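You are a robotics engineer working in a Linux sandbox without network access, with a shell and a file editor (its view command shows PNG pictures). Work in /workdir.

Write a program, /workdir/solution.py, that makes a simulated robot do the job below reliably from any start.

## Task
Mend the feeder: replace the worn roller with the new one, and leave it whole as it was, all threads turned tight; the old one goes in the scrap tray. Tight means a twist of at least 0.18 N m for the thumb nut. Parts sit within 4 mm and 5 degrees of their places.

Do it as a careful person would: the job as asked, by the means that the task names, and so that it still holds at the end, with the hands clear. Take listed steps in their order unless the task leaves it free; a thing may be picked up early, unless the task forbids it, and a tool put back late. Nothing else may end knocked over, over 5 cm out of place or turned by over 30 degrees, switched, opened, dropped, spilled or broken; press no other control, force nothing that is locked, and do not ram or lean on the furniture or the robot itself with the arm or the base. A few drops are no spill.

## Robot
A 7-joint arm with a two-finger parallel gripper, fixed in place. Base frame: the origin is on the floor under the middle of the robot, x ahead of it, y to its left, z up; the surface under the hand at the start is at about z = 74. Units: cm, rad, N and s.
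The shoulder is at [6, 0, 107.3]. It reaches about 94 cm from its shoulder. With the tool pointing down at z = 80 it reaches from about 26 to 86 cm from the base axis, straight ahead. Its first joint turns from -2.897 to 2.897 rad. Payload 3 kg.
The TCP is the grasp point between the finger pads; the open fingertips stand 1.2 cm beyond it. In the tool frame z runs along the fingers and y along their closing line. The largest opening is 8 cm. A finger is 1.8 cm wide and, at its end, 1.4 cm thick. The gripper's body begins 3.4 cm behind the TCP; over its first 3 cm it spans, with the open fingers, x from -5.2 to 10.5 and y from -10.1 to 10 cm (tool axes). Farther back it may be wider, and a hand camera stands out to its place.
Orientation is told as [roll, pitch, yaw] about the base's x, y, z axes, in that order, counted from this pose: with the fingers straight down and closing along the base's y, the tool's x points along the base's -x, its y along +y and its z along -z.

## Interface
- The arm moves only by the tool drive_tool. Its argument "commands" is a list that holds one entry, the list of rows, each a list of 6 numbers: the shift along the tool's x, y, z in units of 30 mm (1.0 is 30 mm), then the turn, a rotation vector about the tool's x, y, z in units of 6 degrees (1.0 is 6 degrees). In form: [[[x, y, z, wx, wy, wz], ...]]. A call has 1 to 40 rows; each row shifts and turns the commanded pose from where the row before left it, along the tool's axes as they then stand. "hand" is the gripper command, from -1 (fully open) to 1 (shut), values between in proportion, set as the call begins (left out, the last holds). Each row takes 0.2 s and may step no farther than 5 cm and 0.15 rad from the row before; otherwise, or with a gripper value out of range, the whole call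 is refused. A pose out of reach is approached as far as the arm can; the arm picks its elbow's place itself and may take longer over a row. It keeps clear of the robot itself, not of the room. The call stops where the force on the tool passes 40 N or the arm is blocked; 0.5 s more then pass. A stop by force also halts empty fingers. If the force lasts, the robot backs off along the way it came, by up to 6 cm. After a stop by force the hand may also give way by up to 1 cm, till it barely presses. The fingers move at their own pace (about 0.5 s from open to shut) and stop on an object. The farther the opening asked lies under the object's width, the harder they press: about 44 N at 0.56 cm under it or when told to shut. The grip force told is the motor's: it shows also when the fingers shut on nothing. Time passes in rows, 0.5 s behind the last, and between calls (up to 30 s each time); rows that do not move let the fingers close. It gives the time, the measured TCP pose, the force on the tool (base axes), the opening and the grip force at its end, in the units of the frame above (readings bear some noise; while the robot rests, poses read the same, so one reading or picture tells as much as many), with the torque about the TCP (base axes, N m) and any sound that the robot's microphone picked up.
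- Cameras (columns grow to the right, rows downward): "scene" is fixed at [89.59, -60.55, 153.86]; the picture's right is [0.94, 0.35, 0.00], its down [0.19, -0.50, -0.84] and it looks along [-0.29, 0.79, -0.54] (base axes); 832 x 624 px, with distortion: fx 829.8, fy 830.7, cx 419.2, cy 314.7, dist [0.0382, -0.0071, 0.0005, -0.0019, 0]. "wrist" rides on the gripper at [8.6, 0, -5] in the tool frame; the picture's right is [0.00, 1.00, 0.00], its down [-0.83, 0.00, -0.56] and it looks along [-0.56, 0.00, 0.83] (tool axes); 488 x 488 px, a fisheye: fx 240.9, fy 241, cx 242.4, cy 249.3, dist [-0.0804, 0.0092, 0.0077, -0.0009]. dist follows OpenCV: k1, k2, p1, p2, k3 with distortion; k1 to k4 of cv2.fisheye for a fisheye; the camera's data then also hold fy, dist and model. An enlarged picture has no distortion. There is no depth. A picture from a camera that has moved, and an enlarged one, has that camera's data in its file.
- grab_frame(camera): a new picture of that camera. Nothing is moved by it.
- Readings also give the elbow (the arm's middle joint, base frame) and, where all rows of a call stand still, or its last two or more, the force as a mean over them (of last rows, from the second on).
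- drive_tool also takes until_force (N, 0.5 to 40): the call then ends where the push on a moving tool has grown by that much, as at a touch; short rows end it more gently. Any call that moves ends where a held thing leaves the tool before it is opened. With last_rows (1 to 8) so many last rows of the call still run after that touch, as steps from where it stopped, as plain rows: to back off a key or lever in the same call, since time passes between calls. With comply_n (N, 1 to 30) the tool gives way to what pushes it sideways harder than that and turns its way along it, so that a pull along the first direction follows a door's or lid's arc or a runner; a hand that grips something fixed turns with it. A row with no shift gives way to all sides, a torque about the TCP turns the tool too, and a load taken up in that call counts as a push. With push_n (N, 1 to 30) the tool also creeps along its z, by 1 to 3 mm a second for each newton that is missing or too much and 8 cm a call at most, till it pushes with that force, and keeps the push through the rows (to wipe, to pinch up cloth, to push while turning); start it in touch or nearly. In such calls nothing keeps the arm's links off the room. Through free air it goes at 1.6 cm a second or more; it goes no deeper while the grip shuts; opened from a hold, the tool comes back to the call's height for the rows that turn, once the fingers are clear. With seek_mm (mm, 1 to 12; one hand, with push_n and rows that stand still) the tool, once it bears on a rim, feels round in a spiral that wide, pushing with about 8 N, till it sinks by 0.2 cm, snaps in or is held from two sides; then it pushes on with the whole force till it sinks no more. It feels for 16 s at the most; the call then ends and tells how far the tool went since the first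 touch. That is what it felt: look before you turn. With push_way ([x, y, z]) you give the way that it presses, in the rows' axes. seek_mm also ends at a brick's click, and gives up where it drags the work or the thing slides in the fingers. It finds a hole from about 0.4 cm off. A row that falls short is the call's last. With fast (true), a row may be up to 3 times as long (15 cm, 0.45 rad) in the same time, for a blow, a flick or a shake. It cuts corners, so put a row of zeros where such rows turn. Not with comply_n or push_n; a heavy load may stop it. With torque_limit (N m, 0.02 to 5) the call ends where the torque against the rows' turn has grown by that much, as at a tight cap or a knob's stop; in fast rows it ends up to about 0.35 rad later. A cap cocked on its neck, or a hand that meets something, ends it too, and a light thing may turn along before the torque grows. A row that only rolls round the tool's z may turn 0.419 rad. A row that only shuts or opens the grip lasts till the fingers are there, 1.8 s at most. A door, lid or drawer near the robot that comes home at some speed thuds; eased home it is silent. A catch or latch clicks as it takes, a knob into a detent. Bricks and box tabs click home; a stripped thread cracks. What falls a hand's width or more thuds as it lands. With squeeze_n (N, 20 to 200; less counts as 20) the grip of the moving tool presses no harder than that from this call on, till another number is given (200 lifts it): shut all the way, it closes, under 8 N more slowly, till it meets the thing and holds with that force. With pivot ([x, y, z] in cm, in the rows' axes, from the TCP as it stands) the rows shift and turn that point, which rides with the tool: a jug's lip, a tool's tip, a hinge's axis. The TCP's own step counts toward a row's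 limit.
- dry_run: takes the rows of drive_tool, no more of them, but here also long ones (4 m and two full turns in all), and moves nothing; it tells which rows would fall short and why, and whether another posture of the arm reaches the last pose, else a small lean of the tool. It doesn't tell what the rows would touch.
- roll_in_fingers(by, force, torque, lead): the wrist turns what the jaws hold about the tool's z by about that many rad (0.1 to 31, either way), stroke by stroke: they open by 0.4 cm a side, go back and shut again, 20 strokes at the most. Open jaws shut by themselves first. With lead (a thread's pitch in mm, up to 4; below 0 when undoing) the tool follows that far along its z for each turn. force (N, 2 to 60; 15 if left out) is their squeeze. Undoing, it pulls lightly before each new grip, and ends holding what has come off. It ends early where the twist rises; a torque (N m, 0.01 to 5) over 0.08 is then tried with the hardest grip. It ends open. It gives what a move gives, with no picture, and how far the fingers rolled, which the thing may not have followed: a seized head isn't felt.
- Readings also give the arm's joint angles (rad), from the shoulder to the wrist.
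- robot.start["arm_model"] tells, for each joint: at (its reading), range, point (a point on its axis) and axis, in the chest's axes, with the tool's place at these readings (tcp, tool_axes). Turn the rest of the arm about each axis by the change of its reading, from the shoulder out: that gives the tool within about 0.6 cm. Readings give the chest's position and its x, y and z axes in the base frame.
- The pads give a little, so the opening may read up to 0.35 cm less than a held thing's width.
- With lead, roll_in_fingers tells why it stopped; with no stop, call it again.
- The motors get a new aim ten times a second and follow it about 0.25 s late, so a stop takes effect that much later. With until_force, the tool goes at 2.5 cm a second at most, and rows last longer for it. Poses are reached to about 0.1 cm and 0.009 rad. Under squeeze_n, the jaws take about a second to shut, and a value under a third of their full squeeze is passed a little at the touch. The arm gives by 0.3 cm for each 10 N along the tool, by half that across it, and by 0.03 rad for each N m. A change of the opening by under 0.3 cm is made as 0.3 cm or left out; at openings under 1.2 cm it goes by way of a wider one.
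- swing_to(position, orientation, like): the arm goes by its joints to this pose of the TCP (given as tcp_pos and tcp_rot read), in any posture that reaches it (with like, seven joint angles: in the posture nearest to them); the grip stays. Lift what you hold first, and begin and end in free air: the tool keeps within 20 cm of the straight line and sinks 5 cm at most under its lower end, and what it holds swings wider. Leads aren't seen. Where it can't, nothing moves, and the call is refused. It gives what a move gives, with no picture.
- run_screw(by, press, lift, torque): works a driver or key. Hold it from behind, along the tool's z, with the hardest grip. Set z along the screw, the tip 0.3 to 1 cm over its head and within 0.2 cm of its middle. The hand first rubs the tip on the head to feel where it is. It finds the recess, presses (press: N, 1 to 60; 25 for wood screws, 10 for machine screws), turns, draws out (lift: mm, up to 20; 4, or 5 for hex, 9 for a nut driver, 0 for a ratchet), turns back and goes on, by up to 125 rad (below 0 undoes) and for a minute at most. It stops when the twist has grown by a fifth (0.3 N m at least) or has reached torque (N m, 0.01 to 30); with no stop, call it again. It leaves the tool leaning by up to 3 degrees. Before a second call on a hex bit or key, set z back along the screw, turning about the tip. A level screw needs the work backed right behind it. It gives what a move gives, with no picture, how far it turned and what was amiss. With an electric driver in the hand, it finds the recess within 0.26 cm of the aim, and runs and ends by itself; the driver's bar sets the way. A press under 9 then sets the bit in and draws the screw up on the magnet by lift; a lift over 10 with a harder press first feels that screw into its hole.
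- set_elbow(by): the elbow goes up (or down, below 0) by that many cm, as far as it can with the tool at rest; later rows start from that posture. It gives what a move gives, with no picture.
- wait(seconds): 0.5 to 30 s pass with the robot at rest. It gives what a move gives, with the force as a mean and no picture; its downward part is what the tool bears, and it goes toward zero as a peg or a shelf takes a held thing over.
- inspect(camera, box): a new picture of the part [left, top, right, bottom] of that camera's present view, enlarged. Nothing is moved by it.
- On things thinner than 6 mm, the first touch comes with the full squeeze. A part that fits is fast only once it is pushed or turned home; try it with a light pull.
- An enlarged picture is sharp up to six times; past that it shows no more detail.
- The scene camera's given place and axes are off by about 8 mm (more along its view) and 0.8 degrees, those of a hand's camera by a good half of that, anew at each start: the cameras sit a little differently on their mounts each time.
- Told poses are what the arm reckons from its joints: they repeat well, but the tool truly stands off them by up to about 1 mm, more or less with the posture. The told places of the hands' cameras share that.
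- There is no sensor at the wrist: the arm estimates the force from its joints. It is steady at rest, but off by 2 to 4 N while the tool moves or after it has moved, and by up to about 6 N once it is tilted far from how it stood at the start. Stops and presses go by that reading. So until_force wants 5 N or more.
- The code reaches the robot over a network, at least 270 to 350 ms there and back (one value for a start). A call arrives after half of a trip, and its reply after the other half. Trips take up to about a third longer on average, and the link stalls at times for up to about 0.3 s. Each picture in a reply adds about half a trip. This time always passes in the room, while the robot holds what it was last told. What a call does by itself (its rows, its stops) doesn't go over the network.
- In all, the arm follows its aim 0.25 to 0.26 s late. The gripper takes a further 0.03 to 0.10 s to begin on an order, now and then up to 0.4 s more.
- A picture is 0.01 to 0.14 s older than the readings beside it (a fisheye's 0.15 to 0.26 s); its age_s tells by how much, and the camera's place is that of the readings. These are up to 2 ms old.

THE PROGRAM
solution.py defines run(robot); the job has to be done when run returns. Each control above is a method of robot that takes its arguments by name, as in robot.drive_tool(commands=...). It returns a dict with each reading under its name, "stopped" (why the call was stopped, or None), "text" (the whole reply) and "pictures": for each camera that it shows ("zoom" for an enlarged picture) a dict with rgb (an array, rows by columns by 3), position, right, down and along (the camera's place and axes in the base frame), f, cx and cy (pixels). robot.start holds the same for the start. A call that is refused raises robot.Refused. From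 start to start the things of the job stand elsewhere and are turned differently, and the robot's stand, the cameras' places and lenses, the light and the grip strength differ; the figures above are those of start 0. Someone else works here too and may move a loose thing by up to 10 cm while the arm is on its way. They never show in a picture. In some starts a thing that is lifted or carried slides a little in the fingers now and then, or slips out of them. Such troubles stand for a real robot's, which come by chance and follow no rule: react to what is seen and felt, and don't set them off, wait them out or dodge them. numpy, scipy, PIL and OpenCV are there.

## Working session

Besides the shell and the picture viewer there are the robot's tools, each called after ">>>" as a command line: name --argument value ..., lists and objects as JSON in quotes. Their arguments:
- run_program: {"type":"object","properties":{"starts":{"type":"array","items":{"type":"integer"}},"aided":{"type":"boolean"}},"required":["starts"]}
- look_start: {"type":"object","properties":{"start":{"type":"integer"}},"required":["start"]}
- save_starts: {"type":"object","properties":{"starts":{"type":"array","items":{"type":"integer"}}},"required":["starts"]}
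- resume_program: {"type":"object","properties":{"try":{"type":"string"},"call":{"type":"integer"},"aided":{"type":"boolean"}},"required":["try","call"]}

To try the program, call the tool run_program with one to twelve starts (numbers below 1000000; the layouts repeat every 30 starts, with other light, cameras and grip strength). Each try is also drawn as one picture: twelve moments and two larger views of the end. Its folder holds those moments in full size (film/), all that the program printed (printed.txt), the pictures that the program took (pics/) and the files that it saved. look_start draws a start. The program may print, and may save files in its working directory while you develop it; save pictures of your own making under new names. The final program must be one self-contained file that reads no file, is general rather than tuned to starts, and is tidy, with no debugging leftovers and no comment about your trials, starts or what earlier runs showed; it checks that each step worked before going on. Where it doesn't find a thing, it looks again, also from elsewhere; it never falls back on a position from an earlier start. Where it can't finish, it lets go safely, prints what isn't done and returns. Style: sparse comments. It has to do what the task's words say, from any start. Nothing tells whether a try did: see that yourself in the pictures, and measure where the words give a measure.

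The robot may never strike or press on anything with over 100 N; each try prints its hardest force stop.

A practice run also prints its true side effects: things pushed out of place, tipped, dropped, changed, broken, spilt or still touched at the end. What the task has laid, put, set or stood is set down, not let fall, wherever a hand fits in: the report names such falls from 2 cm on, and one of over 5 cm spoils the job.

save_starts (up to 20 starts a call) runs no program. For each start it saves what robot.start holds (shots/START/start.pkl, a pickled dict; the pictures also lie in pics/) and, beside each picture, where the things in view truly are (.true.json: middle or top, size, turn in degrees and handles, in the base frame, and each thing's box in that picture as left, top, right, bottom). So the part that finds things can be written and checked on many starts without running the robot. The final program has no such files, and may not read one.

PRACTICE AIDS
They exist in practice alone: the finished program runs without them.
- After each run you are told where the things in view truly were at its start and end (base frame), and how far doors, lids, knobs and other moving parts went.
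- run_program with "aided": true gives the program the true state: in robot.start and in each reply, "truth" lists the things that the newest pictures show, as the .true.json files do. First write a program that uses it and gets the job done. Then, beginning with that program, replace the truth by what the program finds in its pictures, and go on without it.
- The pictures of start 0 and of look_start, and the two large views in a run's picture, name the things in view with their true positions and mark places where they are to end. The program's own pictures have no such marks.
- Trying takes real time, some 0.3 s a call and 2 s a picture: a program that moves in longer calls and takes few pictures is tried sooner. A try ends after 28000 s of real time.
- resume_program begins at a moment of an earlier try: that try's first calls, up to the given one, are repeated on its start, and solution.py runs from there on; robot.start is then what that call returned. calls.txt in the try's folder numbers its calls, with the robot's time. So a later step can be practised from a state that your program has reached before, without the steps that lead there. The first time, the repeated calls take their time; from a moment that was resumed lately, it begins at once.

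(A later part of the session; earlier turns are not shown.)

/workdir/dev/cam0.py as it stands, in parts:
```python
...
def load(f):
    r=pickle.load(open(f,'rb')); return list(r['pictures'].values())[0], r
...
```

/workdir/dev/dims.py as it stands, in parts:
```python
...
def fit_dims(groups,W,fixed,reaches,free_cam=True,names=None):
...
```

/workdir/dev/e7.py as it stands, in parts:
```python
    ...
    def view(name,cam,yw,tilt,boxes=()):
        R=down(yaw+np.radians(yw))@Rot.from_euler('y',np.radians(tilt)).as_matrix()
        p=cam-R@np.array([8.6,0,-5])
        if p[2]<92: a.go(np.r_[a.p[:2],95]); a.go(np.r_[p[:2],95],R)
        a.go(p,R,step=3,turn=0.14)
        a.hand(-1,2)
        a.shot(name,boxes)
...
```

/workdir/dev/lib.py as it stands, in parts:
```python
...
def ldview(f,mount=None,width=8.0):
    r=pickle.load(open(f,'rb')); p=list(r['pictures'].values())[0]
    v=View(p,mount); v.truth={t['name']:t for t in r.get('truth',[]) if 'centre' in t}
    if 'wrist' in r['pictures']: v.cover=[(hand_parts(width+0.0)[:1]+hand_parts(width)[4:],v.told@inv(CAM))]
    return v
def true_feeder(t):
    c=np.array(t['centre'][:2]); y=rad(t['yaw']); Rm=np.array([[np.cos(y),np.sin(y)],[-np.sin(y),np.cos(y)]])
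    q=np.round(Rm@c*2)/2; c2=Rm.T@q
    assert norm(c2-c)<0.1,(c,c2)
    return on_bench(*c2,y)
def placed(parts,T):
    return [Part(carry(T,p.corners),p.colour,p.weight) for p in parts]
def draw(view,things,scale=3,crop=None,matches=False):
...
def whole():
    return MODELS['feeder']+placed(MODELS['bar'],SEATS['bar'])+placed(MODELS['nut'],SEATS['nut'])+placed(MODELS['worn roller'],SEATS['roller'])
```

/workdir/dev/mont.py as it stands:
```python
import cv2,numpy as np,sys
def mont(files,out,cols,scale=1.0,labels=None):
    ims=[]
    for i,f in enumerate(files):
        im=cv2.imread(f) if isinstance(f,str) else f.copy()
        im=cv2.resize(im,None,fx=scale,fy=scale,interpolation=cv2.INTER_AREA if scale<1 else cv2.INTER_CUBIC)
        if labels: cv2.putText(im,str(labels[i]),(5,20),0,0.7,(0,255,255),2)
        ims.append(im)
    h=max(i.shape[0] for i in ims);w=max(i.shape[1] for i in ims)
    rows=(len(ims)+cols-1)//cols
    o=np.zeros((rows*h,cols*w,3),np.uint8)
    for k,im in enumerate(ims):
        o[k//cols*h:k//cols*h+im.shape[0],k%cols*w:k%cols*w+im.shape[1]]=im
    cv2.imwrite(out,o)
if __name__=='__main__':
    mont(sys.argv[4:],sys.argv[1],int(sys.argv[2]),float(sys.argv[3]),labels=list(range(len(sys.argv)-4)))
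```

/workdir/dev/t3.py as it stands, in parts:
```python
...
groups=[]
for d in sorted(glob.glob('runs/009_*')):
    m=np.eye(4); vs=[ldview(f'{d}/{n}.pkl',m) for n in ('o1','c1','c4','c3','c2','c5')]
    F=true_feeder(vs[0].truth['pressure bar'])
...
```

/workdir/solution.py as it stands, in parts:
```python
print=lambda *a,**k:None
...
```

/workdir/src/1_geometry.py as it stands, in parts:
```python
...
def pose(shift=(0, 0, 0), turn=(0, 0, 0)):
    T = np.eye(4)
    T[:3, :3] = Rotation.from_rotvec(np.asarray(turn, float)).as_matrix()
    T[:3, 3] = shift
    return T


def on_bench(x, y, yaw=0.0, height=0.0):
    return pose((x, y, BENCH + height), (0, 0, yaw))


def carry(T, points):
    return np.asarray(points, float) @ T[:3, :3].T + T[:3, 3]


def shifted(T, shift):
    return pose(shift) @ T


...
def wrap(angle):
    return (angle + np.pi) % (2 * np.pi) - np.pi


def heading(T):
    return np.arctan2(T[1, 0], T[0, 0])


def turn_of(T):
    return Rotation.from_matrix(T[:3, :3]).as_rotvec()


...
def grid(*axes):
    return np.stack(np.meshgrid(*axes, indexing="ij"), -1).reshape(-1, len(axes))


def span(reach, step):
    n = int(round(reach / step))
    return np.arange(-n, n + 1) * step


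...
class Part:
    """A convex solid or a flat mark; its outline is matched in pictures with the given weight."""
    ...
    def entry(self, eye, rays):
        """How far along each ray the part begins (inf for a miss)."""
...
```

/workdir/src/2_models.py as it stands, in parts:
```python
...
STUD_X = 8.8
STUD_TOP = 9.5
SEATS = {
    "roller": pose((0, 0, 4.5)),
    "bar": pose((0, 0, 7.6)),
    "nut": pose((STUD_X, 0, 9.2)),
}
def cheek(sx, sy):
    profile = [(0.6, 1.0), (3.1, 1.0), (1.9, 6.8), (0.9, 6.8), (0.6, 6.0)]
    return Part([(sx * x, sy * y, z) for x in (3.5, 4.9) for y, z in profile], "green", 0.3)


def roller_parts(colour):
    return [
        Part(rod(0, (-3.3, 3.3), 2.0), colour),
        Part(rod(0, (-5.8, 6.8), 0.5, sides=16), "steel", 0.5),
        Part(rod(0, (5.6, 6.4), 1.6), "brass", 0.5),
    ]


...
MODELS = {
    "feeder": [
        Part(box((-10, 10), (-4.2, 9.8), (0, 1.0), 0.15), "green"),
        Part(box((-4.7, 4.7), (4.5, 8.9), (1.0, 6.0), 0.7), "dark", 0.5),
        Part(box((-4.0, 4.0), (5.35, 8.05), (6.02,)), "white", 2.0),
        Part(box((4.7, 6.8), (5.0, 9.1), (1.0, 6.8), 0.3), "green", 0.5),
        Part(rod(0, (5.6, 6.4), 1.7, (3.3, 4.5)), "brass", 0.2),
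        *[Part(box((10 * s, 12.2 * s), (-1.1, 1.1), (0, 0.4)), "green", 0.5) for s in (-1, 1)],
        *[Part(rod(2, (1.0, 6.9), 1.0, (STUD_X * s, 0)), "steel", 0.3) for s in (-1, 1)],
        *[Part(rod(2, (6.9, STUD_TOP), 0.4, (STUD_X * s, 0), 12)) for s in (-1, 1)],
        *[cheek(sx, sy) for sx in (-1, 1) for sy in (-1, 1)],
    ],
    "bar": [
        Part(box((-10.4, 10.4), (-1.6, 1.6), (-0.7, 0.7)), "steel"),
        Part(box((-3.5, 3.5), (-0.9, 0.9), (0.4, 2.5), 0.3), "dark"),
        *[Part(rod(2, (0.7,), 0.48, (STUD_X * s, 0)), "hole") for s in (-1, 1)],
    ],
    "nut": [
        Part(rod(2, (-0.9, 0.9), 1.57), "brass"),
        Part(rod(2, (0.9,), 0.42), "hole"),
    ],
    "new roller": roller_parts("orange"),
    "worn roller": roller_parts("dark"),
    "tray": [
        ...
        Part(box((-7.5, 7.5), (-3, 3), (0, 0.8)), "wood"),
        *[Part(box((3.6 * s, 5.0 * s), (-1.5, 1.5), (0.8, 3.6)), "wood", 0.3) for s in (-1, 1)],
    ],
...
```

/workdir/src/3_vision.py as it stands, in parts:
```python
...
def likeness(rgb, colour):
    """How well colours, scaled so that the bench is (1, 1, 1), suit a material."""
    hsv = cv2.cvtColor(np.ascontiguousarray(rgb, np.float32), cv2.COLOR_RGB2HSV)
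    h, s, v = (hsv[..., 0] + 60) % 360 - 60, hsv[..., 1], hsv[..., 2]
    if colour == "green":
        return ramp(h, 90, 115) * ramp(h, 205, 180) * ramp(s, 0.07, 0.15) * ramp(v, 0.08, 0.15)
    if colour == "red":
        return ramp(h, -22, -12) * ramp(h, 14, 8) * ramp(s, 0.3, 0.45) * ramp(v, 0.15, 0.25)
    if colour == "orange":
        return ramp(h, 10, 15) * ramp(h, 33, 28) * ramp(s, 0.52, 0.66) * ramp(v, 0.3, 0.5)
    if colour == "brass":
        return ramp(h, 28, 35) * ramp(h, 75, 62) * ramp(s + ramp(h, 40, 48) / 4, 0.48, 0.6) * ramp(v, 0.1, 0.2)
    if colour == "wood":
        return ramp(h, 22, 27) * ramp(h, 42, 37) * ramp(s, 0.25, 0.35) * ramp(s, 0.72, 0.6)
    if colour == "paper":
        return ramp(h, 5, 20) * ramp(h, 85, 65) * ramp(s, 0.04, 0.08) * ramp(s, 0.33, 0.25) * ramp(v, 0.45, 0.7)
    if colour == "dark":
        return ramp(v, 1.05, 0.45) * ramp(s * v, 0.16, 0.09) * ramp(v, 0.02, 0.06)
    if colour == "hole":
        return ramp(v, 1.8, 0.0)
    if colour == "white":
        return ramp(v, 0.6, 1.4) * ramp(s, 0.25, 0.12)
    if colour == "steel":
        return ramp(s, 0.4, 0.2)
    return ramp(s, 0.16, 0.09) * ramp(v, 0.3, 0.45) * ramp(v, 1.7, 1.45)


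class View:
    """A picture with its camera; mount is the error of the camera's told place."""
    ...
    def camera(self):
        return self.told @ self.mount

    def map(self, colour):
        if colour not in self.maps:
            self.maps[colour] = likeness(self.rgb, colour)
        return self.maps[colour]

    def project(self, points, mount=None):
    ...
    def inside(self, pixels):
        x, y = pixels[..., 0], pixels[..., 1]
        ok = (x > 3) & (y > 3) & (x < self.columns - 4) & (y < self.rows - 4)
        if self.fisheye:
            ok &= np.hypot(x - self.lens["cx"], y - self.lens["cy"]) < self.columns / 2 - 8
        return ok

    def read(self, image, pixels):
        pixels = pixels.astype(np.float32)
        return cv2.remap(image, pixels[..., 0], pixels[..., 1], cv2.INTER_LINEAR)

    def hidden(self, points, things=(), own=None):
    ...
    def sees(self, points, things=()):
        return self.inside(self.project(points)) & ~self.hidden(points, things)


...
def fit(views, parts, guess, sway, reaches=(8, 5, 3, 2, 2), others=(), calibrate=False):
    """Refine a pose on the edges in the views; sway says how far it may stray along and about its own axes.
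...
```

>>> resume_program --try "007_start15" --call 90 --aided true

```text
start 15: the program ran to its end; ended at 395 s after 54 calls; force stops 0; side effects: none; picture: runs/011_start15/film.png
truly, at the start (base frame, cm): new roller middle [58.9, 8.6, 76.0], turned 33.0 degrees; pressure bar middle [71.5, -5.0, 82.5], turned -90.0 degrees; thumb nut middle [71.5, -13.8, 83.2], turned -90.0 degrees; worn roller middle [71.5, -5.5, 78.5], turned -90.0 degrees; scrap tray top [77.3, -31.1, 74.4], turned -71.0 degrees
truly, at the end (base frame, cm): new roller middle [58.9, 8.6, 76.0], turned 33.0 degrees; pressure bar middle [51.6, -5.0, 75.6], turned -90.0 degrees; thumb nut middle [57.5, -19.0, 74.9], turned -90.0 degrees; worn roller middle [71.5, -5.5, 78.5], turned -90.0 degrees; scrap tray top [77.3, -31.1, 74.4], turned -71.0 degrees; scrap tray middle [77.3, -31.1, 75.7], turned -71.0 degrees; roller cradle middle [72.7, 20.7, 75.8], turned -114.0 degrees; leaflet middle [94.2, 5.5, 87.3], turned -84.0 degrees
```

```bash
cd /workdir/runs/011_start15; python3 ../../dev/mont.py ../../dev/m.png 3 1 k3_0.png k4_0.png k5_0.png k6_0.png k7_0.png k8_0.png
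```

```text
(no output)
```

View /workdir/dev/m.png

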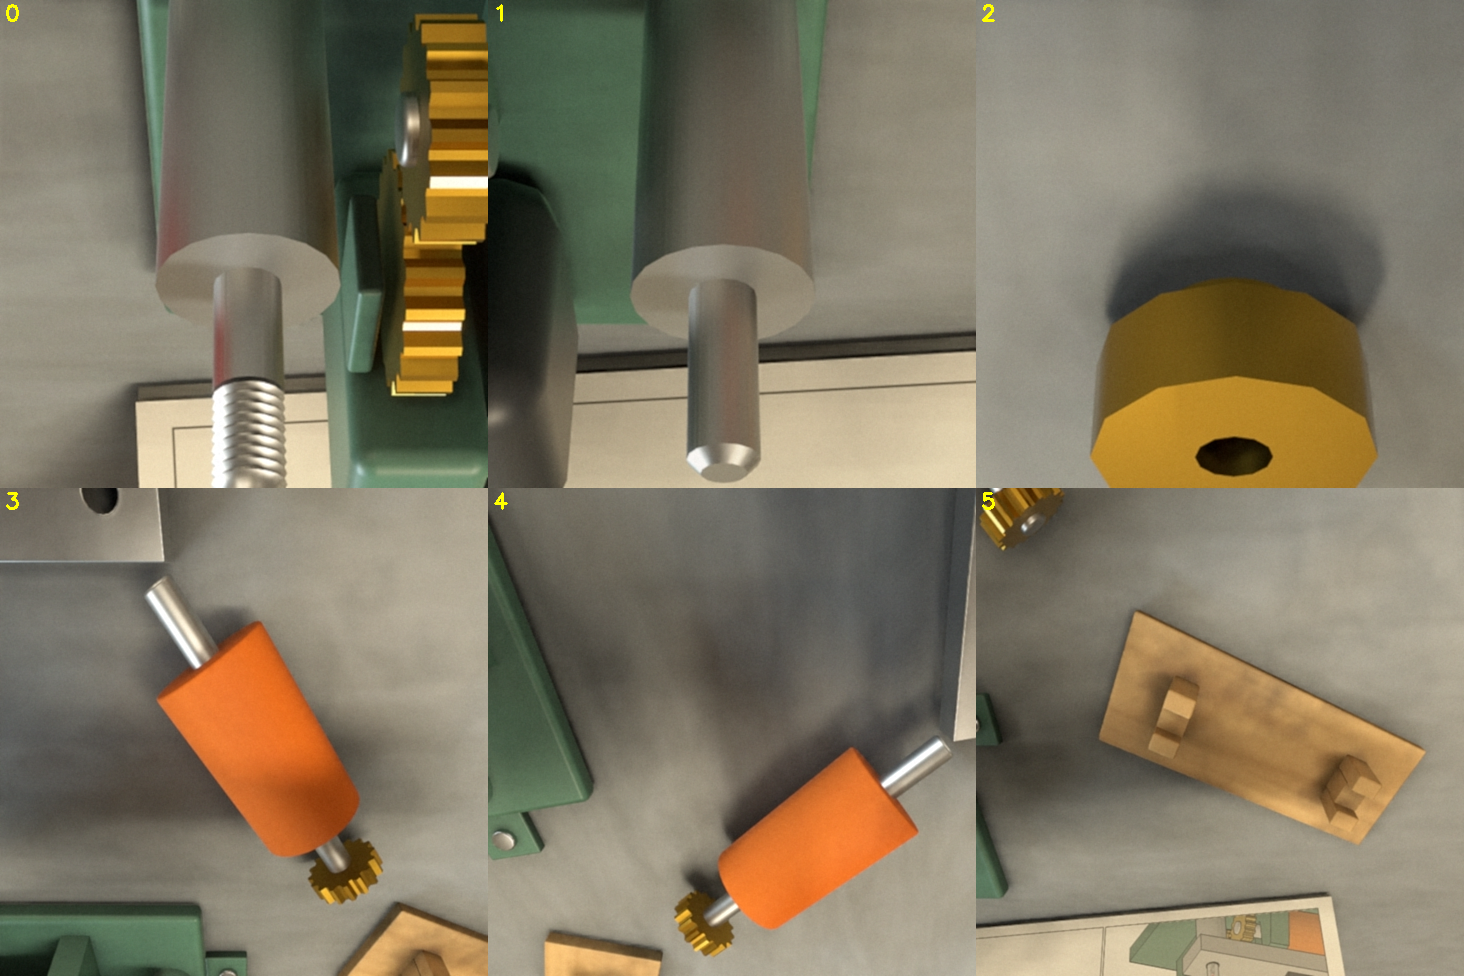

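```bash
cd /workdir; python3 - <<'E'
s=open('src/2_models.py').read()
i=s.index('    "feeder": ['); j=s.index('    "new roller"')
s=s[:i]+'''    "feeder": [
        Part(box((-10.5, 10.5), (-4.5, 10.5), (0, 1.2), 0.2), "green"),
        Part(box((-5.9, 5.0), (4.55, 9.95), (1.2, 6.2), 0.8), "dark", 0.5),
        Part(box((-4.73, 3.84), (5.82, 8.68), (6.27,)), "white", 2.0),
        Part(box((5.0, 7.2), (5.05, 9.45), (1.2, 7.0), 0.3), "green", 0.5),
        Part(rod(0, (5.8, 6.6), 1.75, (3.35, 4.6)), "brass", 0.2),
        *[Part(box((10.5 * s, 12.8 * s), (-1.2, 1.2), (0, 0.5)), "green", 0.5) for s in (-1, 1)],
        *[Part(rod(2, (1.2, 6.9), 1.1, (STUD_X * s, 0)), "steel", 0.3) for s in (-1, 1)],
        *[Part(rod(2, (6.9, STUD_TOP), 0.4, (STUD_X * s, 0), 12), "steel", 0.3) for s in (-1, 1)],
        *[cheek(sx, sy) for sx in (-1, 1) for sy in (-1, 1)],
    ],
    "bar": [
        Part(box((-10.4, 10.4), (-1.6, 1.6), (-0.7, 0.7)), "steel"),
        Part(box((-3.5, 3.5), (-0.9, 0.9), (0.4, 2.5), 0.3), "dark"),
        *[Part(rod(2, (0.7,), 0.48, (STUD_X * s, 0)), "hole") for s in (-1, 1)],
    ],
    "nut": [
        Part(rod(2, (-0.35, 0.9), 1.56), "brass"),
        Part(rod(2, (-0.9, -0.35), 0.9), "brass", 0.3),
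        Part(rod(2, (0.9,), 0.41), "hole"),
    ],
'''+s[j:]
s=s.replace("[(0.6, 1.0), (3.1, 1.0), (1.9, 6.8), (0.9, 6.8), (0.6, 6.0)]","[(0.6, 1.2), (3.4, 1.2), (2.0, 6.8), (0.9, 6.8), (0.6, 6.0)]").replace("for x in (3.5, 4.9)","for x in (3.7, 5.05)")
s=s.replace("(-3.3, 3.3), 2.0","(-3.5, 3.5), 2.0").replace("(5.6, 6.4), 1.6","(5.8, 6.6), 1.55")
open('src/2_models.py','w').write(s)
E
cat > dev/t4.py <<'E'
exec(open('/workdir/dev/dims.py').read())
W=whole(); m=np.eye(4)
vs=[ldview(f'runs/004_start15/v{n}.pkl',m) for n in (1,2,3,4)]
F=true_feeder(vs[0].truth['pressure bar'])
T,s=fit(vs,W,F,[.003,.003,0.003,1e-4,1e-4,1e-4],(14,10,7,5,3,2,2),calibrate=True); print(s,m[:3,3],np.degrees(turn_of(m)))
K=MODELS['feeder']+placed(MODELS['worn roller'],SEATS['roller'])
L=lambda ns,d='011': [ldview(f'runs/{d}_start15/{n}.pkl',m) for n in ns.split()]
vs=L('k1 k2 k3 k4 k3_0 k4_0')+L('r0 r1 r2 r3 r0_0 r0_1 r1_0 r1_1 r2_0 r3_0','007')
G=[[vs,F,m,[1e-4]*6]]
fit_dims(G,K,[0,2],(6,5,4,3,3,2,2,2)); print(m[:3,3],np.degrees(turn_of(m)))
ims=[draw(v,[(K,F)],1.4) for v in (vs[4],vs[10],vs[14])]
def tp(t,off=(0,0,0)): return pose(t['centre'],(0,0,rad(t['yaw'])))@pose(off)
tr=vs[0].truth
for name,tn,off,ns in [('new roller','new roller',(-0.5,0,0),'k6 k7 k6_0 k7_0 k8'),('cradle','roller cradle',(0,0,-1.8),'k8 k8_0 k7 k2')]:
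    v2=L(ns); K=list(MODELS[name]); T=tp(tr[tn],off); print(name)
    fit_dims([[v2,T,m,[1e-4]*6]],K,[],(10,8,6,5,4,3,3,2,2,2),False); ims.append(draw(v2[1 if name=='cradle' else 3],[(K,T)],1.4))
v2=L('k5 k5_0 k10 k1'); K=list(MODELS['nut']); T=pose((57.5,-19,74.9)); print('nut')
T,s=fit(v2,K,T,[.2,.2,1e-3,1e-4,1e-4,1e-4]);print(T[:3,3])
fit_dims([[v2,T,m,[1e-4]*6]],K,[],(10,8,6,5,4,3,3,2,2,2),False); ims.append(draw(v2[1],[(K,T)],1.4))
mont(ims,'dev/m.png',3,0.9)
E
python3 dev/t4.py
```

```text
0.756160995992155 [-0.129132    0.25108954 -1.03178072] [-0.21361358 -0.28971118  0.05701154]
0 green [[-10.5, 10.5], [-4.5, 10.5], [0.0, 1.2]] 2345 0.66
1 dark [[-5.82, 4.92], [4.58, 9.87], [1.25, 6.16]] 1229 0.48
2 white [[-4.73, 3.84], [5.82, 8.68], [6.27, 6.27]] 943 0.93
3 green [[5.14, 7.19], [4.93, 9.43], [1.26, 7.01]] 562 0.43
4 brass [[5.88, 6.59], [1.59, 5.17], [2.79, 6.4]] 409 0.49
5 green [[-12.7, -10.5], [-1.13, 1.21], [-0.01, 0.53]] 78 0.74
6 green [[10.5, 12.7], [-1.22, 1.16], [0.07, 0.54]] 167 0.74
7 steel [[-9.85, -7.73], [-1.1, 1.1], [1.16, 6.92]] 793 0.73
8 steel [[7.74, 9.96], [-1.1, 1.09], [1.21, 6.88]] 669 0.56
9 steel [[-9.16, -8.39], [-0.39, 0.4], [6.89, 9.57]] 418 0.46
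10 steel [[8.47, 9.19], [-0.42, 0.4], [6.89, 9.47]] 337 0.55
11 green [[-5.08, -3.68], [-3.38, -0.55], [1.29, 6.9]] 615 0.42
12 green [[-5.04, -3.65], [0.57, 3.37], [1.24, 6.89]] 383 0.6
13 green [[3.77, 5.12], [-3.41, -0.53], [1.17, 6.9]] 569 0.33
14 green [[3.79, 5.13], [0.52, 3.38], [1.2, 6.94]] 290 0.66
15 dark [[-3.56, 3.7], [-1.98, 1.97], [2.54, 6.56]] 1325 0.12
16 steel [[-5.71, 6.77], [-0.5, 0.54], [4.02, 4.98]] 311 0.6
17 brass [[5.87, 6.61], [-1.54, 1.58], [3.03, 5.99]] 437 0.47
[-0.21227771  0.09603349 -1.00836787] [-0.68581576 -0.21610746  0.28894414]
new roller
0 orange [[-3.3, 3.46], [-2.02, 2.0], [-2.07, 1.97]] 599 0.96
1 steel [[-5.73, 6.75], [-0.44, 0.5], [-0.27, 0.29]] 242 0.66
2 brass [[5.98, 6.61], [-1.47, 1.51], [-1.5, 1.45]] 205 0.74
cradle
0 wood [[-7.47, 7.45], [-2.88, 3.03], [0.0, 0.87]] 511 0.93
1 wood [[-5.01, -3.69], [-1.24, 1.64], [0.84, 3.68]] 140 0.11
2 wood [[3.71, 5.07], [-1.29, 1.79], [0.8, 3.67]] 130 0.15
nut
[ 57.50317548 -19.01263724  74.90002721]
0 brass [[-1.55, 1.54], [-1.5, 1.49], [-0.37, 0.94]] 302 0.55
1 brass [[-0.9, 0.88], [-0.9, 0.9], [-0.9, -0.35]] 38 1.0
2 hole [[-0.4, 0.4], [-0.37, 0.38], [0.88, 0.88]] 0 0.0
```

View /workdir/dev/m.png

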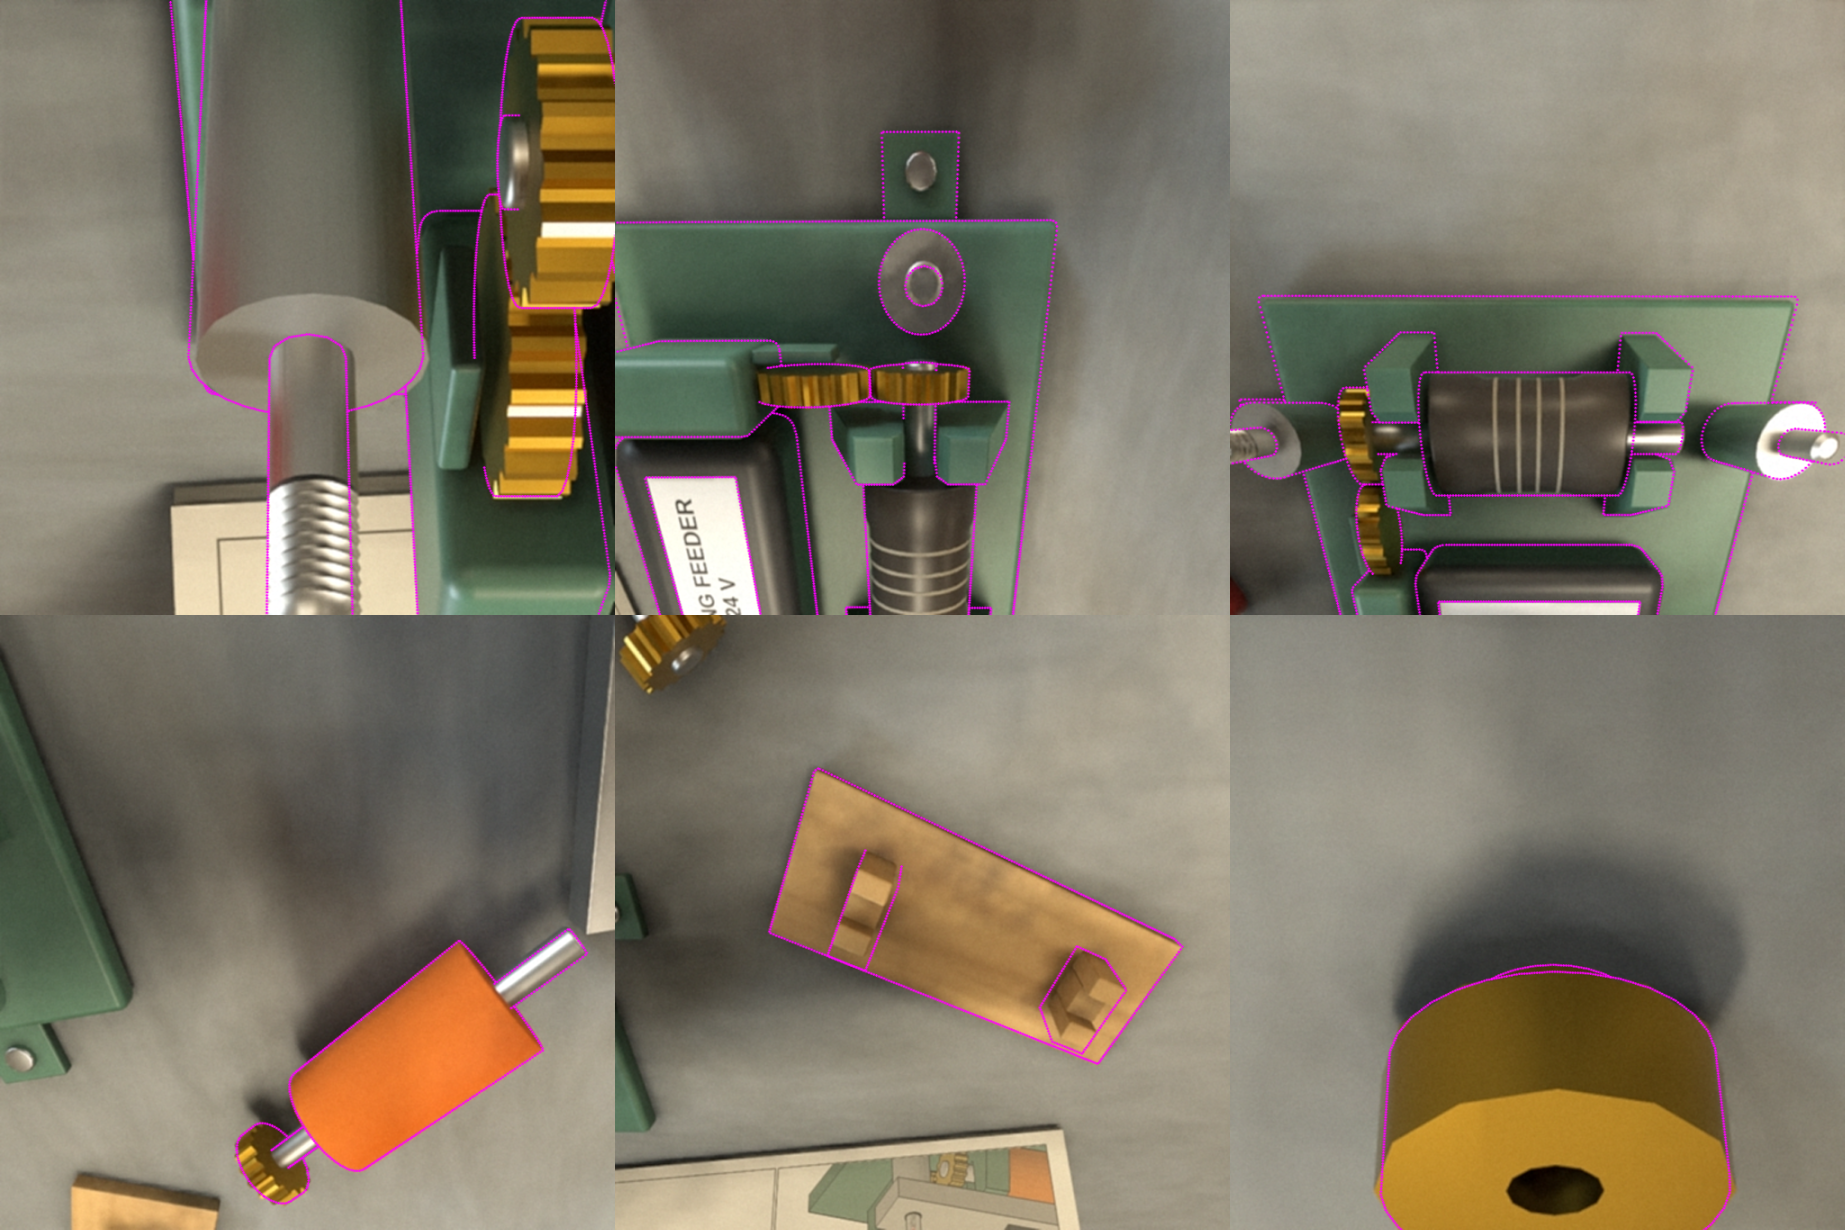

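```bash
cd /workdir; python3 - <<'E'
s=open('src/2_models.py').read()
s=s.replace("(-3.5, 3.5), 2.0","(-3.4, 3.4), 2.0").replace("(5.8, 6.6), 1.55","(5.85, 6.6), 1.53").replace("for x in (3.7, 5.05)","for x in (3.7, 5.1)").replace("(2.0, 6.8), (0.9, 6.8), (0.6, 6.0)","(2.0, 6.9), (0.9, 6.9), (0.6, 6.1)")
s=s.replace('''        Part(rod(2, (0.9,), 0.41), "hole"),''','''        Part(rod(2, (0.9,), 1.565), "crease", 0.5),
        Part(rod(2, (0.9,), 0.41), "hole"),''')
s=s.replace("Part(box((3.6 * s, 5.0 * s), (-1.5, 1.5), (0.8, 3.6)), \"wood\", 0.3)","Part(box((3.7 * s, 5.1 * s), (-1.5, 1.5), (0.8, 3.6)), \"wood\", 0.1)")
s=s.replace("box((-5.9, 5.0), (4.55, 9.95), (1.2, 6.2), 0.8)","box((-5.85, 4.95), (4.55, 9.95), (1.2, 6.2), 0.8)").replace("(10.5 * s, 12.8 * s)","(10.5 * s, 12.7 * s)")
s=s.rstrip('\n')+'''

# For the search: the telling colour, its height, its radius, and the yaws to tell apart.
LOOKS = {
    "feeder": ("green", 2.0, 9.0, 360),
    "bar": ("dark", 2.5, 2.5, 180),
    "nut": ("brass", 1.4, 1.6, 360),
    "new roller": ("orange", 2.0, 3.0, 360),
    "worn roller": ("dark", 2.0, 3.0, 360),
    "tray": ("red", 2.0, 8.0, 180),
    "cradle": ("wood", 0.8, 5.0, 180),
    "board": ("paper", 0.0, 0.0, 360),
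}

# The ways in which a thing can rest on the bench.
RESTS = {name: [np.eye(4)] for name in MODELS}
RESTS["new roller"] = RESTS["worn roller"] = [pose((0, 0, 2.0))]
RESTS["bar"] = [pose((0, 0, 0.7)), pose((0, 0, 1.6), (np.pi / 2, 0, 0)), pose((0, 0, 1.6), (-np.pi / 2, 0, 0))]
RESTS["nut"] = [pose((0, 0, 0.9)), pose((0, 0, 0.9), (np.pi, 0, 0)), pose((0, 0, 1.56), (0, np.pi / 2, 0))]


'''
open('src/2_models.py','w').write(s)
s=open('src/3_vision.py').read()
s=s.replace('''    if colour == "hole":''','''    if colour == "crease":
        return np.full(h.shape, 0.5)
    if colour == "hole":''')
s=s.rstrip('\n')+'''


def spots(view, name, things, count, near=None, within=np.inf):
    """Places on the bench where the thing's colour shows as a patch of about its size."""
    colour, height, radius, _ = LOOKS[name]
    step = min(radius / 3, 1.0)
    centre, reach = (np.array([35.0, 20.0]), 90.0) if near is None else (near[:2], min(within, 90.0) + 2 * radius)
    ticks = span(reach, step)
    xy = centre + grid(ticks, ticks)
    points = np.c_[xy, np.full(len(xy), BENCH + height)]
    pixels = view.project(points).reshape(len(ticks), -1, 2)
    plan = (view.read(view.map(colour), pixels) * view.inside(pixels)).ravel()
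    plan[norm(xy, axis=1) > 115] = 0
    shows = np.flatnonzero(plan > 0.1)
    plan[shows[view.hidden(points[shows], things)]] = 0
    plan = plan.reshape(len(ticks), -1).astype(np.float32)
    blob = (cv2.GaussianBlur(plan, (0, 0), 0.6 * radius / step) - cv2.GaussianBlur(plan, (0, 0), 1.3 * radius / step))
    peaks = ((blob >= cv2.dilate(blob, np.ones((7, 7)))) & (blob > 0.03)).ravel()
    peaks = np.flatnonzero(peaks & (norm(xy - centre, axis=1) < within))
    return points[peaks[np.argsort(-blob.ravel()[peaks])[:count]]]


def best_shift(view, parts, colour, T, shifts, things):
    """Slide a rendering of the model over the bench; returns the best score and its pose."""
    eye = view.camera[:3, 3]
    corners = carry(T, np.vstack([part.corners for part in parts]))
    level = corners[:, 2].mean()
    shadow = eye + (corners - eye) * ((level - eye[2]) / np.minimum(corners[:, 2] - eye[2], -1))[:, None]
    low, high = shadow.min(0)[:2], shadow.max(0)[:2]
    low, high = low - 0.12 * (high - low).max(), high + 0.12 * (high - low).max()
    n = 28
    xy = grid(np.linspace(low[0], high[0], n), np.linspace(low[1], high[1], n))
    rays = np.c_[xy, np.full(n * n, level)] - eye
    solid = [part for part in parts if part.colour in ("green", "red", "orange", "brass", "wood", "paper",
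                                                       "dark", "white", "steel")]
    depth = np.array([part.entry(carry(inv(T), eye), rays @ T[:3, :3]) for part in solid])
    hit = np.isfinite(depth.min(0))
    shown = np.where(hit, np.array([part.colour for part in solid])[depth.argmin(0)], "")
    points = eye + rays * np.where(hit, depth.min(0), 1)[:, None]
    key = (shown == colour).reshape(n, n).astype(np.uint8)
    rim = (cv2.dilate(key, np.ones((5, 5))) > key).ravel()
    used = rim | (hit & (shown != "steel"))
    used[used] = view.sees(points[used], things)
    if (used & (shown == colour)).sum() <= 0.3 * key.sum():
        return 0.0, T
    pixels = view.project(points[used] + shifts[:, None])
    shown, rim = shown[used], rim[used]
    groups = [view.read(view.map(c), pixels[:, shown == c]) for c in set(shown) - {"", "steel"}]
    if rim.any():
        groups.append(1 - view.read(view.map(colour), pixels[:, rim]))
    weights = np.array([group.shape[1] for group in groups]) ** 0.4
    scores = np.exp(weights @ np.log([0.03 + group.mean(1) for group in groups]) / weights.sum())
    return scores.max(), shifted(T, shifts[scores.argmax()])


def flat_shifts(reach, step):
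    return grid(span(reach, step), span(reach, step), [0.0])


def spun(T, angle):
    return pose(T[:3, 3]) @ pose(turn=UP * angle) @ pose(-T[:3, 3]) @ T


def candidates(view, name, parts, things=(), count=3, near=None, within=np.inf):
    """Rough poses of a thing resting on the bench with their scores, the best first."""
    colour, _, radius, yaws = LOOKS[name]
    found = []
    for spot in spots(view, name, things, count, near, within):
        for rest in RESTS[name]:
            round_ = name == "nut" and abs(rest[2, 2]) > 0.9
            tries = [best_shift(view, parts, colour, on_bench(*spot[:2], rad(yaw)) @ rest,
                                flat_shifts(0.8 * radius, radius / 5), things)
                     for yaw in ([0] if round_ else range(0, yaws, 15))]
            T = max(tries, key=lambda t: t[0])[1]
            tries = [best_shift(view, parts, colour, spun(T, rad(yaw)), flat_shifts(radius / 5, radius / 15), things)
                     for yaw in ([0] if round_ else span(9, 3))]
            found.append(max(tries, key=lambda t: t[0]))
    return sorted(found, key=lambda t: -t[0])


'''
open('src/3_vision.py','w').write(s)
E
cat > dev/t5.py <<'E'
exec(open('/workdir/dev/lib.py').read())
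import json
W=whole()
for s in range(40):
    d=pickle.load(open(f'shots/{s}/start.pkl','rb')); v=View(d['pictures']['scene'])
    tr={t['name']:t for t in json.load(open(f'shots/{s}/pics/000_scene.true.json'))['things']}
    F=true_feeder(tr['pressure bar']); t=time.time()
    c=candidates(v,'feeder',W,count=5)
    T,sh=fit([v],W,c[0][1],[1,1,1,.01,.01,.1])
    E=inv(F)@T; print(s,[round(x[0],2) for x in c],E[:3,3].round(1),np.degrees(heading(E)).round(1),round(sh,2),round(time.time()-t,1))
E
python3 dev/t5.py
```

```text
0 [np.float64(0.87), np.float64(0.44)] [-0.6 -0.7 -0.4] 0.1 0.84 0.6
1 [np.float64(0.96), np.float64(0.47), np.float64(0.38), np.float64(0.37), np.float64(0.36)] [-0.3 -0.5 -0.2] 0.3 0.86 1.2
2 [np.float64(0.9), np.float64(0.47)] [-0.2  0.1 -0.5] 0.3 0.76 0.6
3 [np.float64(0.92), np.float64(0.5)] [-1.   0.1  0. ] 0.7 0.82 0.6
4 [np.float64(0.95)] [-1.2 -0.2 -0.1] 0.4 0.82 0.4
5 [np.float64(0.95)] [0.7 2.  0.5] 0.3 0.83 0.4
6 [np.float64(0.91), np.float64(0.59), np.float64(0.5), np.float64(0.41), np.float64(0.32)] [-0.5  0.  -0.7] 0.2 0.82 1.2
7 [np.float64(0.92), np.float64(0.39)] [-2.1  1.3 -2. ] 0.5 0.84 0.6
8 [np.float64(0.91), np.float64(0.51)] [-0.4  0.8  2.2] -0.3 0.82 0.6
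9 [np.float64(0.95), np.float64(0.52), np.float64(0.49), np.float64(0.49), np.float64(0.37)] [ 0.7 -0.7  0.9] -0.3 0.84 1.2
10 [np.float64(0.9), np.float64(0.49), np.float64(0.44), np.float64(0.4), np.float64(0.38)] [ 0.3 -0.2 -2.5] -0.5 0.83 1.2
11 [np.float64(0.92), np.float64(0.5), np.float64(0.47), np.float64(0.43), np.float64(0.4)] [ 2.3 -1.4 -0.6] -0.6 0.81 1.2
12 [np.float64(0.9), np.float64(0.45), np.float64(0.37)] [ 0.9 -1.   0.7] -0.4 0.84 0.8
13 [np.float64(0.92), np.float64(0.5), np.float64(0.43)] [-0.   0.4 -0.4] 0.6 0.82 0.8
14 [np.float64(0.93), np.float64(0.45)] [-0.3  1.5  1.6] 0.1 0.83 0.6
15 [np.float64(0.89), np.float64(0.49), np.float64(0.48), np.float64(0.46), np.float64(0.41)] [ 1.4  0.3 -1.9] 0.0 0.83 1.3
16 [np.float64(0.94), np.float64(0.53), np.float64(0.49), np.float64(0.44), np.float64(0.43)] [-2.3 -1.3 -0.8] 0.3 0.81 1.2
17 [np.float64(0.92), np.float64(0.49), np.float64(0.47), np.float64(0.44), np.float64(0.43)] [-0.8 -0.4  0.2] 0.4 0.82 1.2
18 [np.float64(0.9)] [ 1.3  2.7 -1.3] -0.8 0.8 0.4
19 [np.float64(0.92), np.float64(0.5), np.float64(0.49), np.float64(0.32)] [1.5 2.2 1.3] -0.3 0.81 1.0
20 [np.float64(0.93), np.float64(0.44), np.float64(0.44), 0.0] [ 0.1  0.  -1.2] 0.3 0.82 1.0
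21 [np.float64(0.93), np.float64(0.46), np.float64(0.36), np.float64(0.35), np.float64(0.35)] [-0.3  0.5 -0.4] 0.4 0.73 1.2
22 [np.float64(0.93), np.float64(0.42)] [-0.8  2.4  0.4] -0.1 0.82 0.6
23 [np.float64(0.93), np.float64(0.51), np.float64(0.45), np.float64(0.44)] [ 0.8  0.  -0.4] 0.5 0.88 1.0
24 [np.float64(0.91), np.float64(0.49)] [ 0.6  0.7 -1. ] -0.2 0.74 0.5
25 [np.float64(0.83), np.float64(0.51), np.float64(0.46), np.float64(0.45), np.float64(0.25)] [-0.6 -0.5  1.1] 0.5 0.75 1.1
26 [np.float64(0.78), np.float64(0.67), np.float64(0.47), np.float64(0.37), np.float64(0.31)] [ 1.  -1.  -2.2] -0.1 0.79 1.1
27 [np.float64(0.92), np.float64(0.48)] [-0.5 -0.5 -0.9] 0.0 0.81 0.5
28 [np.float64(0.91)] [-2.2 -1.3  0.5] 0.7 0.84 0.4
29 [np.float64(0.92)] [-1.8 -0.5  0.7] 0.9 0.83 0.4
30 [np.float64(0.94), np.float64(0.44), np.float64(0.41), np.float64(0.33)] [0.8 1.5 0.5] 0.1 0.84 0.9
31 [np.float64(0.92), np.float64(0.49), np.float64(0.43), np.float64(0.37), np.float64(0.36)] [ 1.1  0.9 -0. ] -0.1 0.79 1.1
32 [np.float64(0.91), np.float64(0.46), np.float64(0.42)] [-1.8  0.9 -0.7] 0.2 0.77 0.8
33 [np.float64(0.93), np.float64(0.46), np.float64(0.45)] [ 0.6  1.8 -1.1] -0.6 0.83 0.7
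34 [np.float64(0.91)] [-0.1  1.5 -1.3] 0.0 0.81 0.4
35 [np.float64(0.91), np.float64(0.57), np.float64(0.45), np.float64(0.35), np.float64(0.34)] [-0.8 -0.6  0.1] 0.1 0.84 1.2
36 [np.float64(0.93), np.float64(0.56), np.float64(0.46)] [-1.3 -1.5  0.3] 0.6 0.83 0.8
37 [np.float64(0.93), np.float64(0.51)] [-1.7 -0.6  0.8] 0.8 0.83 0.5
38 [np.float64(0.94)] [-0.2 -0.1  0.5] 0.3 0.84 0.4
39 [np.float64(0.93), np.float64(0.47), np.float64(0.43)] [-0.   0.8 -1.9] 0.1 0.86 0.8
```

```bash
cd /workdir; cat > dev/t6.py <<'E'
exec(open('/workdir/dev/lib.py').read())
np.set_printoptions(suppress=True,linewidth=200)
W=whole()
def tp(t,off=(0,0,0)): return pose(t['centre'],(0,0,rad(t['yaw'])))@pose(off)
def err(T,G,sym=False):
    E=inv(G)@T; a=heading(E); a=wrap(2*a)/2 if sym else a
    return '%s %5.1f'%(np.round(T[:3,3]-G[:3,3],2),np.degrees(a))
for d in sorted(glob.glob('runs/009_*')):
    m=np.eye(4); vs=[ldview(f'{d}/{n}.pkl',m) for n in ('o1','c1','c4','c3','c2','c5')]
    tr=vs[0].truth; F=true_feeder(tr['pressure bar']); t=time.time()
    c=candidates(vs[0],'feeder',W,count=3)
    T,s=fit(vs[:1],W,c[0][1],[1,1,0.01,1e-4,1e-4,0.1],(8,5,3),calibrate=True)
    T,s=fit(vs[:2],W,T,[1,1,0.01,1e-4,1e-4,0.1],(10,6,3),calibrate=True)
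    T,s=fit(vs,W,T,[1,1,0.003,1e-4,1e-4,0.1],(14,10,7,5,3,2,2),calibrate=True)
    print(d[-8:],err(T,F),round(s,2),m[:3,3].round(2),np.degrees(turn_of(m)).round(2),round(time.time()-t,1))
    things=[(W,T)]; v=vs[0]; line=''
    B=max((best_shift(v,MODELS['board'],'paper',T@pose((0,15,0),(0,0,rad(y))),grid(span(16,1),span(7,1),[0.])@T[:3,:3].T,things) for y in span(16,4)),key=lambda t:t[0])
    Tb,s=fit(vs[:2],MODELS['board'],B[1],[1,1,1e-3,1e-4,1e-4,.1],others=things)
    line+=' board %.2f %.2f %s'%(B[0],s,err(Tb,tp(tr['leaflet'],(0,-9.65,-13.3)))); things.append((MODELS['board'],Tb))
    for n,tn,off in (('tray','scrap tray',(0,0,-1.75)),('new roller','new roller',(-.5,0,0)),('cradle','roller cradle',(0,0,-1.8))):
        c=candidates(v,n,MODELS[n],things)
        Tn,s=fit([v],MODELS[n],c[0][1],[1,1,1e-3,1e-4,1e-4,.2],others=things)
        line+='|%s %s %.2f %s'%(n[:4],np.round([x[0] for x in c],2),s,err(Tn,tp(tr[tn],off),n!='new roller')); things.append((MODELS[n],Tn))
    print('   ',line)
E
python3 dev/t6.py
```

```text
9_start1 [ 0.11 -0.04  0.  ]   0.1 0.82 [ 0.23 -0.03 -0.17] [0.24 0.1  0.1 ] 2.3Traceback (most recent call last):
  File "/workdir/dev/t6.py", line 23, in <module>
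    line+='|%s %s %.2f %s'%(n[:4],np.round([x[0] for x in c],2),s,err(Tn,tp(tr[tn],off),n!='new roller')); things.append((MODELS[n],Tn))
                                                                            ~~^^^^
KeyError: 'scrap tray'
```

```bash
cd /workdir; sed -i "s/    tr=vs\[0\].truth; F=/    tr={k:x for v in vs for k,x in v.truth.items()}; F=/" dev/t6.py; python3 dev/t6.py
```

```text
9_start1 [ 0.11 -0.04  0.  ]   0.1 0.82 [ 0.23 -0.03 -0.17] [0.24 0.1  0.1 ] 2.4
     board 0.77 0.49 [0.35 0.95 0.  ]  -2.0|tray [0.99] 0.78 [ 0.18 -0.2   0.05]  -0.5|new  [0.93 0.39 0.35] 0.89 [ 0.12  0.03 -0.  ]   0.7|crad [1.   0.71 0.66] 0.81 [ 0.06  0.04 -0.  ]  -1.1
_start10 [ 0.06 -0.13  0.  ]   0.2 0.79 [-0.62 -0.19  0.51] [-0.13  0.29  0.22] 2.6
     board 0.76 0.42 [ 0.4  -0.32  0.  ]   0.5|tray [1.] 0.78 [ 0.32 -0.27  0.05]   0.1|new  [0.8  0.44 0.34] 0.80 [ 0.14 -0.22 -0.  ]  -0.9|crad [0.98 0.81 0.69] 0.94 [ 0.   -0.12 -0.  ]  -0.1
_start11 [ 0.13 -0.06  0.  ]   0.2 0.83 [ 0.02 -0.05 -0.4 ] [-0.51 -0.15  0.02] 2.6
     board 0.82 0.64 [-0.03  0.3   0.  ]   0.1|tray [1.] 0.92 [0.21 0.04 0.05]   0.4|new  [0.93 0.37 0.36] 0.86 [ 0.13 -0.01 -0.  ]  -0.0|crad [0.99 0.81 0.69] 0.86 [-0.01 -0.05 -0.  ]   0.3
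_start14 [ 0.05 -0.09  0.  ]   0.3 0.77 [-0.29  0.2   0.07] [ 0.37  0.07 -0.59] 2.7
     board 0.77 0.62 [ 0.55 -0.37 -0.  ]   0.5|tray [1.01] 0.97 [ 0.31 -0.41  0.05]  -0.0|new  [0.87 0.33 0.32] 0.85 [ 0.02 -0.16 -0.  ]   1.0|crad [0.99 0.81 0.69] 0.80 [ 0.06  0.17 -0.  ]   0.7
_start16 [-0.11  0.03  0.  ]   0.1 0.82 [-0.39  0.32 -0.18] [-0.36  0.09  0.04] 2.5
     board 0.74 0.71 [ 0.3  -0.01 -0.  ]   0.1|tray [1.01] 0.95 [-0.08 -0.13  0.05]  -0.5|new  [0.85 0.34 0.31] 0.83 [-0.11  0.02 -0.  ]  -0.1|crad [0.99 0.69 0.68] 0.82 [-0.08  0.2  -0.  ]  -0.0
9_start2 [-0.1  -0.03  0.  ]   0.2 0.8 [-0.46 -0.    1.51] [0.08 0.56 0.03] 2.7
     board 0.70 0.08 [-4.63  5.84  0.  ] -17.9|tray [1.] 0.91 [0.1  0.05 0.05]   0.2|new  [0.91 0.24] 0.79 [-0.01 -0.1  -0.  ]   0.7|crad [1.   0.72 0.69] 0.50 [-0.2   0.35 -0.  ]  -0.2
_start21 [0.   0.11 0.  ]   0.2 0.79 [ 0.29 -0.4   0.31] [-1.   -0.14  0.21] 2.4
     board 0.74 0.58 [0.36 0.34 0.  ]   0.2|tray [1.] 0.79 [0.23 0.14 0.05]  -0.4|new  [0.86 0.4  0.39] 0.86 [-0.03  0.01 -0.  ]   1.0|crad [1.   0.71 0.7 ] 0.75 [-0.17  0.36 -0.  ]  -0.3
_start23 [ 0.07 -0.01 -0.  ]   0.4 0.81 [-0.08  0.04 -1.28] [-0.01  0.21  0.14] 2.3
     board 0.77 0.69 [ 0.48  0.14 -0.  ]   0.2|tray [1.] 0.96 [ 0.33 -0.24  0.05]   0.2|new  [0.87 0.31] 0.77 [ 0.01 -0.1  -0.  ]  -0.1|crad [0.99 0.8  0.8 ] 0.79 [ 0.02  0.13 -0.  ]   0.3
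_start25 [-0.14  0.02 -0.  ]   0.0 0.76 [-0.02 -0.03 -0.44] [-0.39 -0.18  0.37] 2.3
     board 0.78 0.68 [ 0.21 -0.03 -0.  ]  -0.6|tray [1.] 0.57 [-0.36 -0.21  0.05]  -0.2|new  [0.93 0.29] 0.77 [ 0.18  0.28 -0.5 ]   3.7|crad [0.94 0.81 0.65] 0.77 [-0.15  0.15 -0.  ]   0.2
_start28 [0.09 0.06 0.  ]   0.3 0.82 [ 0.13 -0.36  0.14] [-0.26  0.2  -0.46] 2.3
     board 0.79 0.43 [0.82 0.47 0.  ]  -1.3|tray [0.99] 0.79 [ 0.16 -0.19  0.05]  -0.1|new  [0.9  0.37 0.32] 0.83 [-0.03  0.09 -0.  ]   1.0|crad [0.99 0.81 0.67] 0.80 [ 0.14  0.29 -0.  ]   0.5
9_start3 [-0.09  0.09  0.  ]   0.1 0.81 [ 0.54 -0.07 -0.06] [-0.11  0.37  0.07] 2.3
     board 0.76 0.57 [ 0.37 -0.31  0.  ]   0.5|tray [1.01] 0.95 [-0.   -0.07  0.05]   0.1|new  [0.9  0.3  0.27] 0.87 [-0.09  0.12 -0.  ]   1.0|crad [0.97 0.8  0.27] 0.85 [ 0.12  0.45 -0.  ]  -0.4
9_start9 [-0.15 -0.12 -0.  ]   0.1 0.81 [ 0.13  0.31 -0.48] [-0.49  0.05  0.07] 2.3
     board 0.83 0.70 [ 0.32 -0.13 -0.  ]  -0.2|tray [0.99] 0.90 [-0.22 -0.28  0.05]   0.2|new  [0.88 0.24 0.24] 0.88 [-0.22 -0.12 -0.  ]  -0.2|crad [0.97 0.72 0.67] 0.91 [-0.17 -0.2  -0.  ]   0.2
```

```bash
cd /workdir; cat > dev/t7.py <<'E'
exec(open('/workdir/dev/lib.py').read())
ims=[]
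for s in (2,1,28,25):
    v=ldview(f'runs/009_start{s}/o1.pkl'); ims.append(np.clip(v.rgb[:,:,::-1]*128,0,255).astype(np.uint8)[100:420])
for s in (2,1,28,25):
    v=ldview(f'runs/009_start{s}/o1.pkl'); y=(v.rgb[...,0]-v.rgb[...,2])/(v.rgb.max(2)+.01)
    ims.append((np.dstack([v.map('bench'),np.clip(y*6,0,1),v.map('paper')])*255).astype(np.uint8)[100:420])
mont(ims,'dev/m.png',4)
E
python3 dev/t7.py
```

```text
(no output)
```

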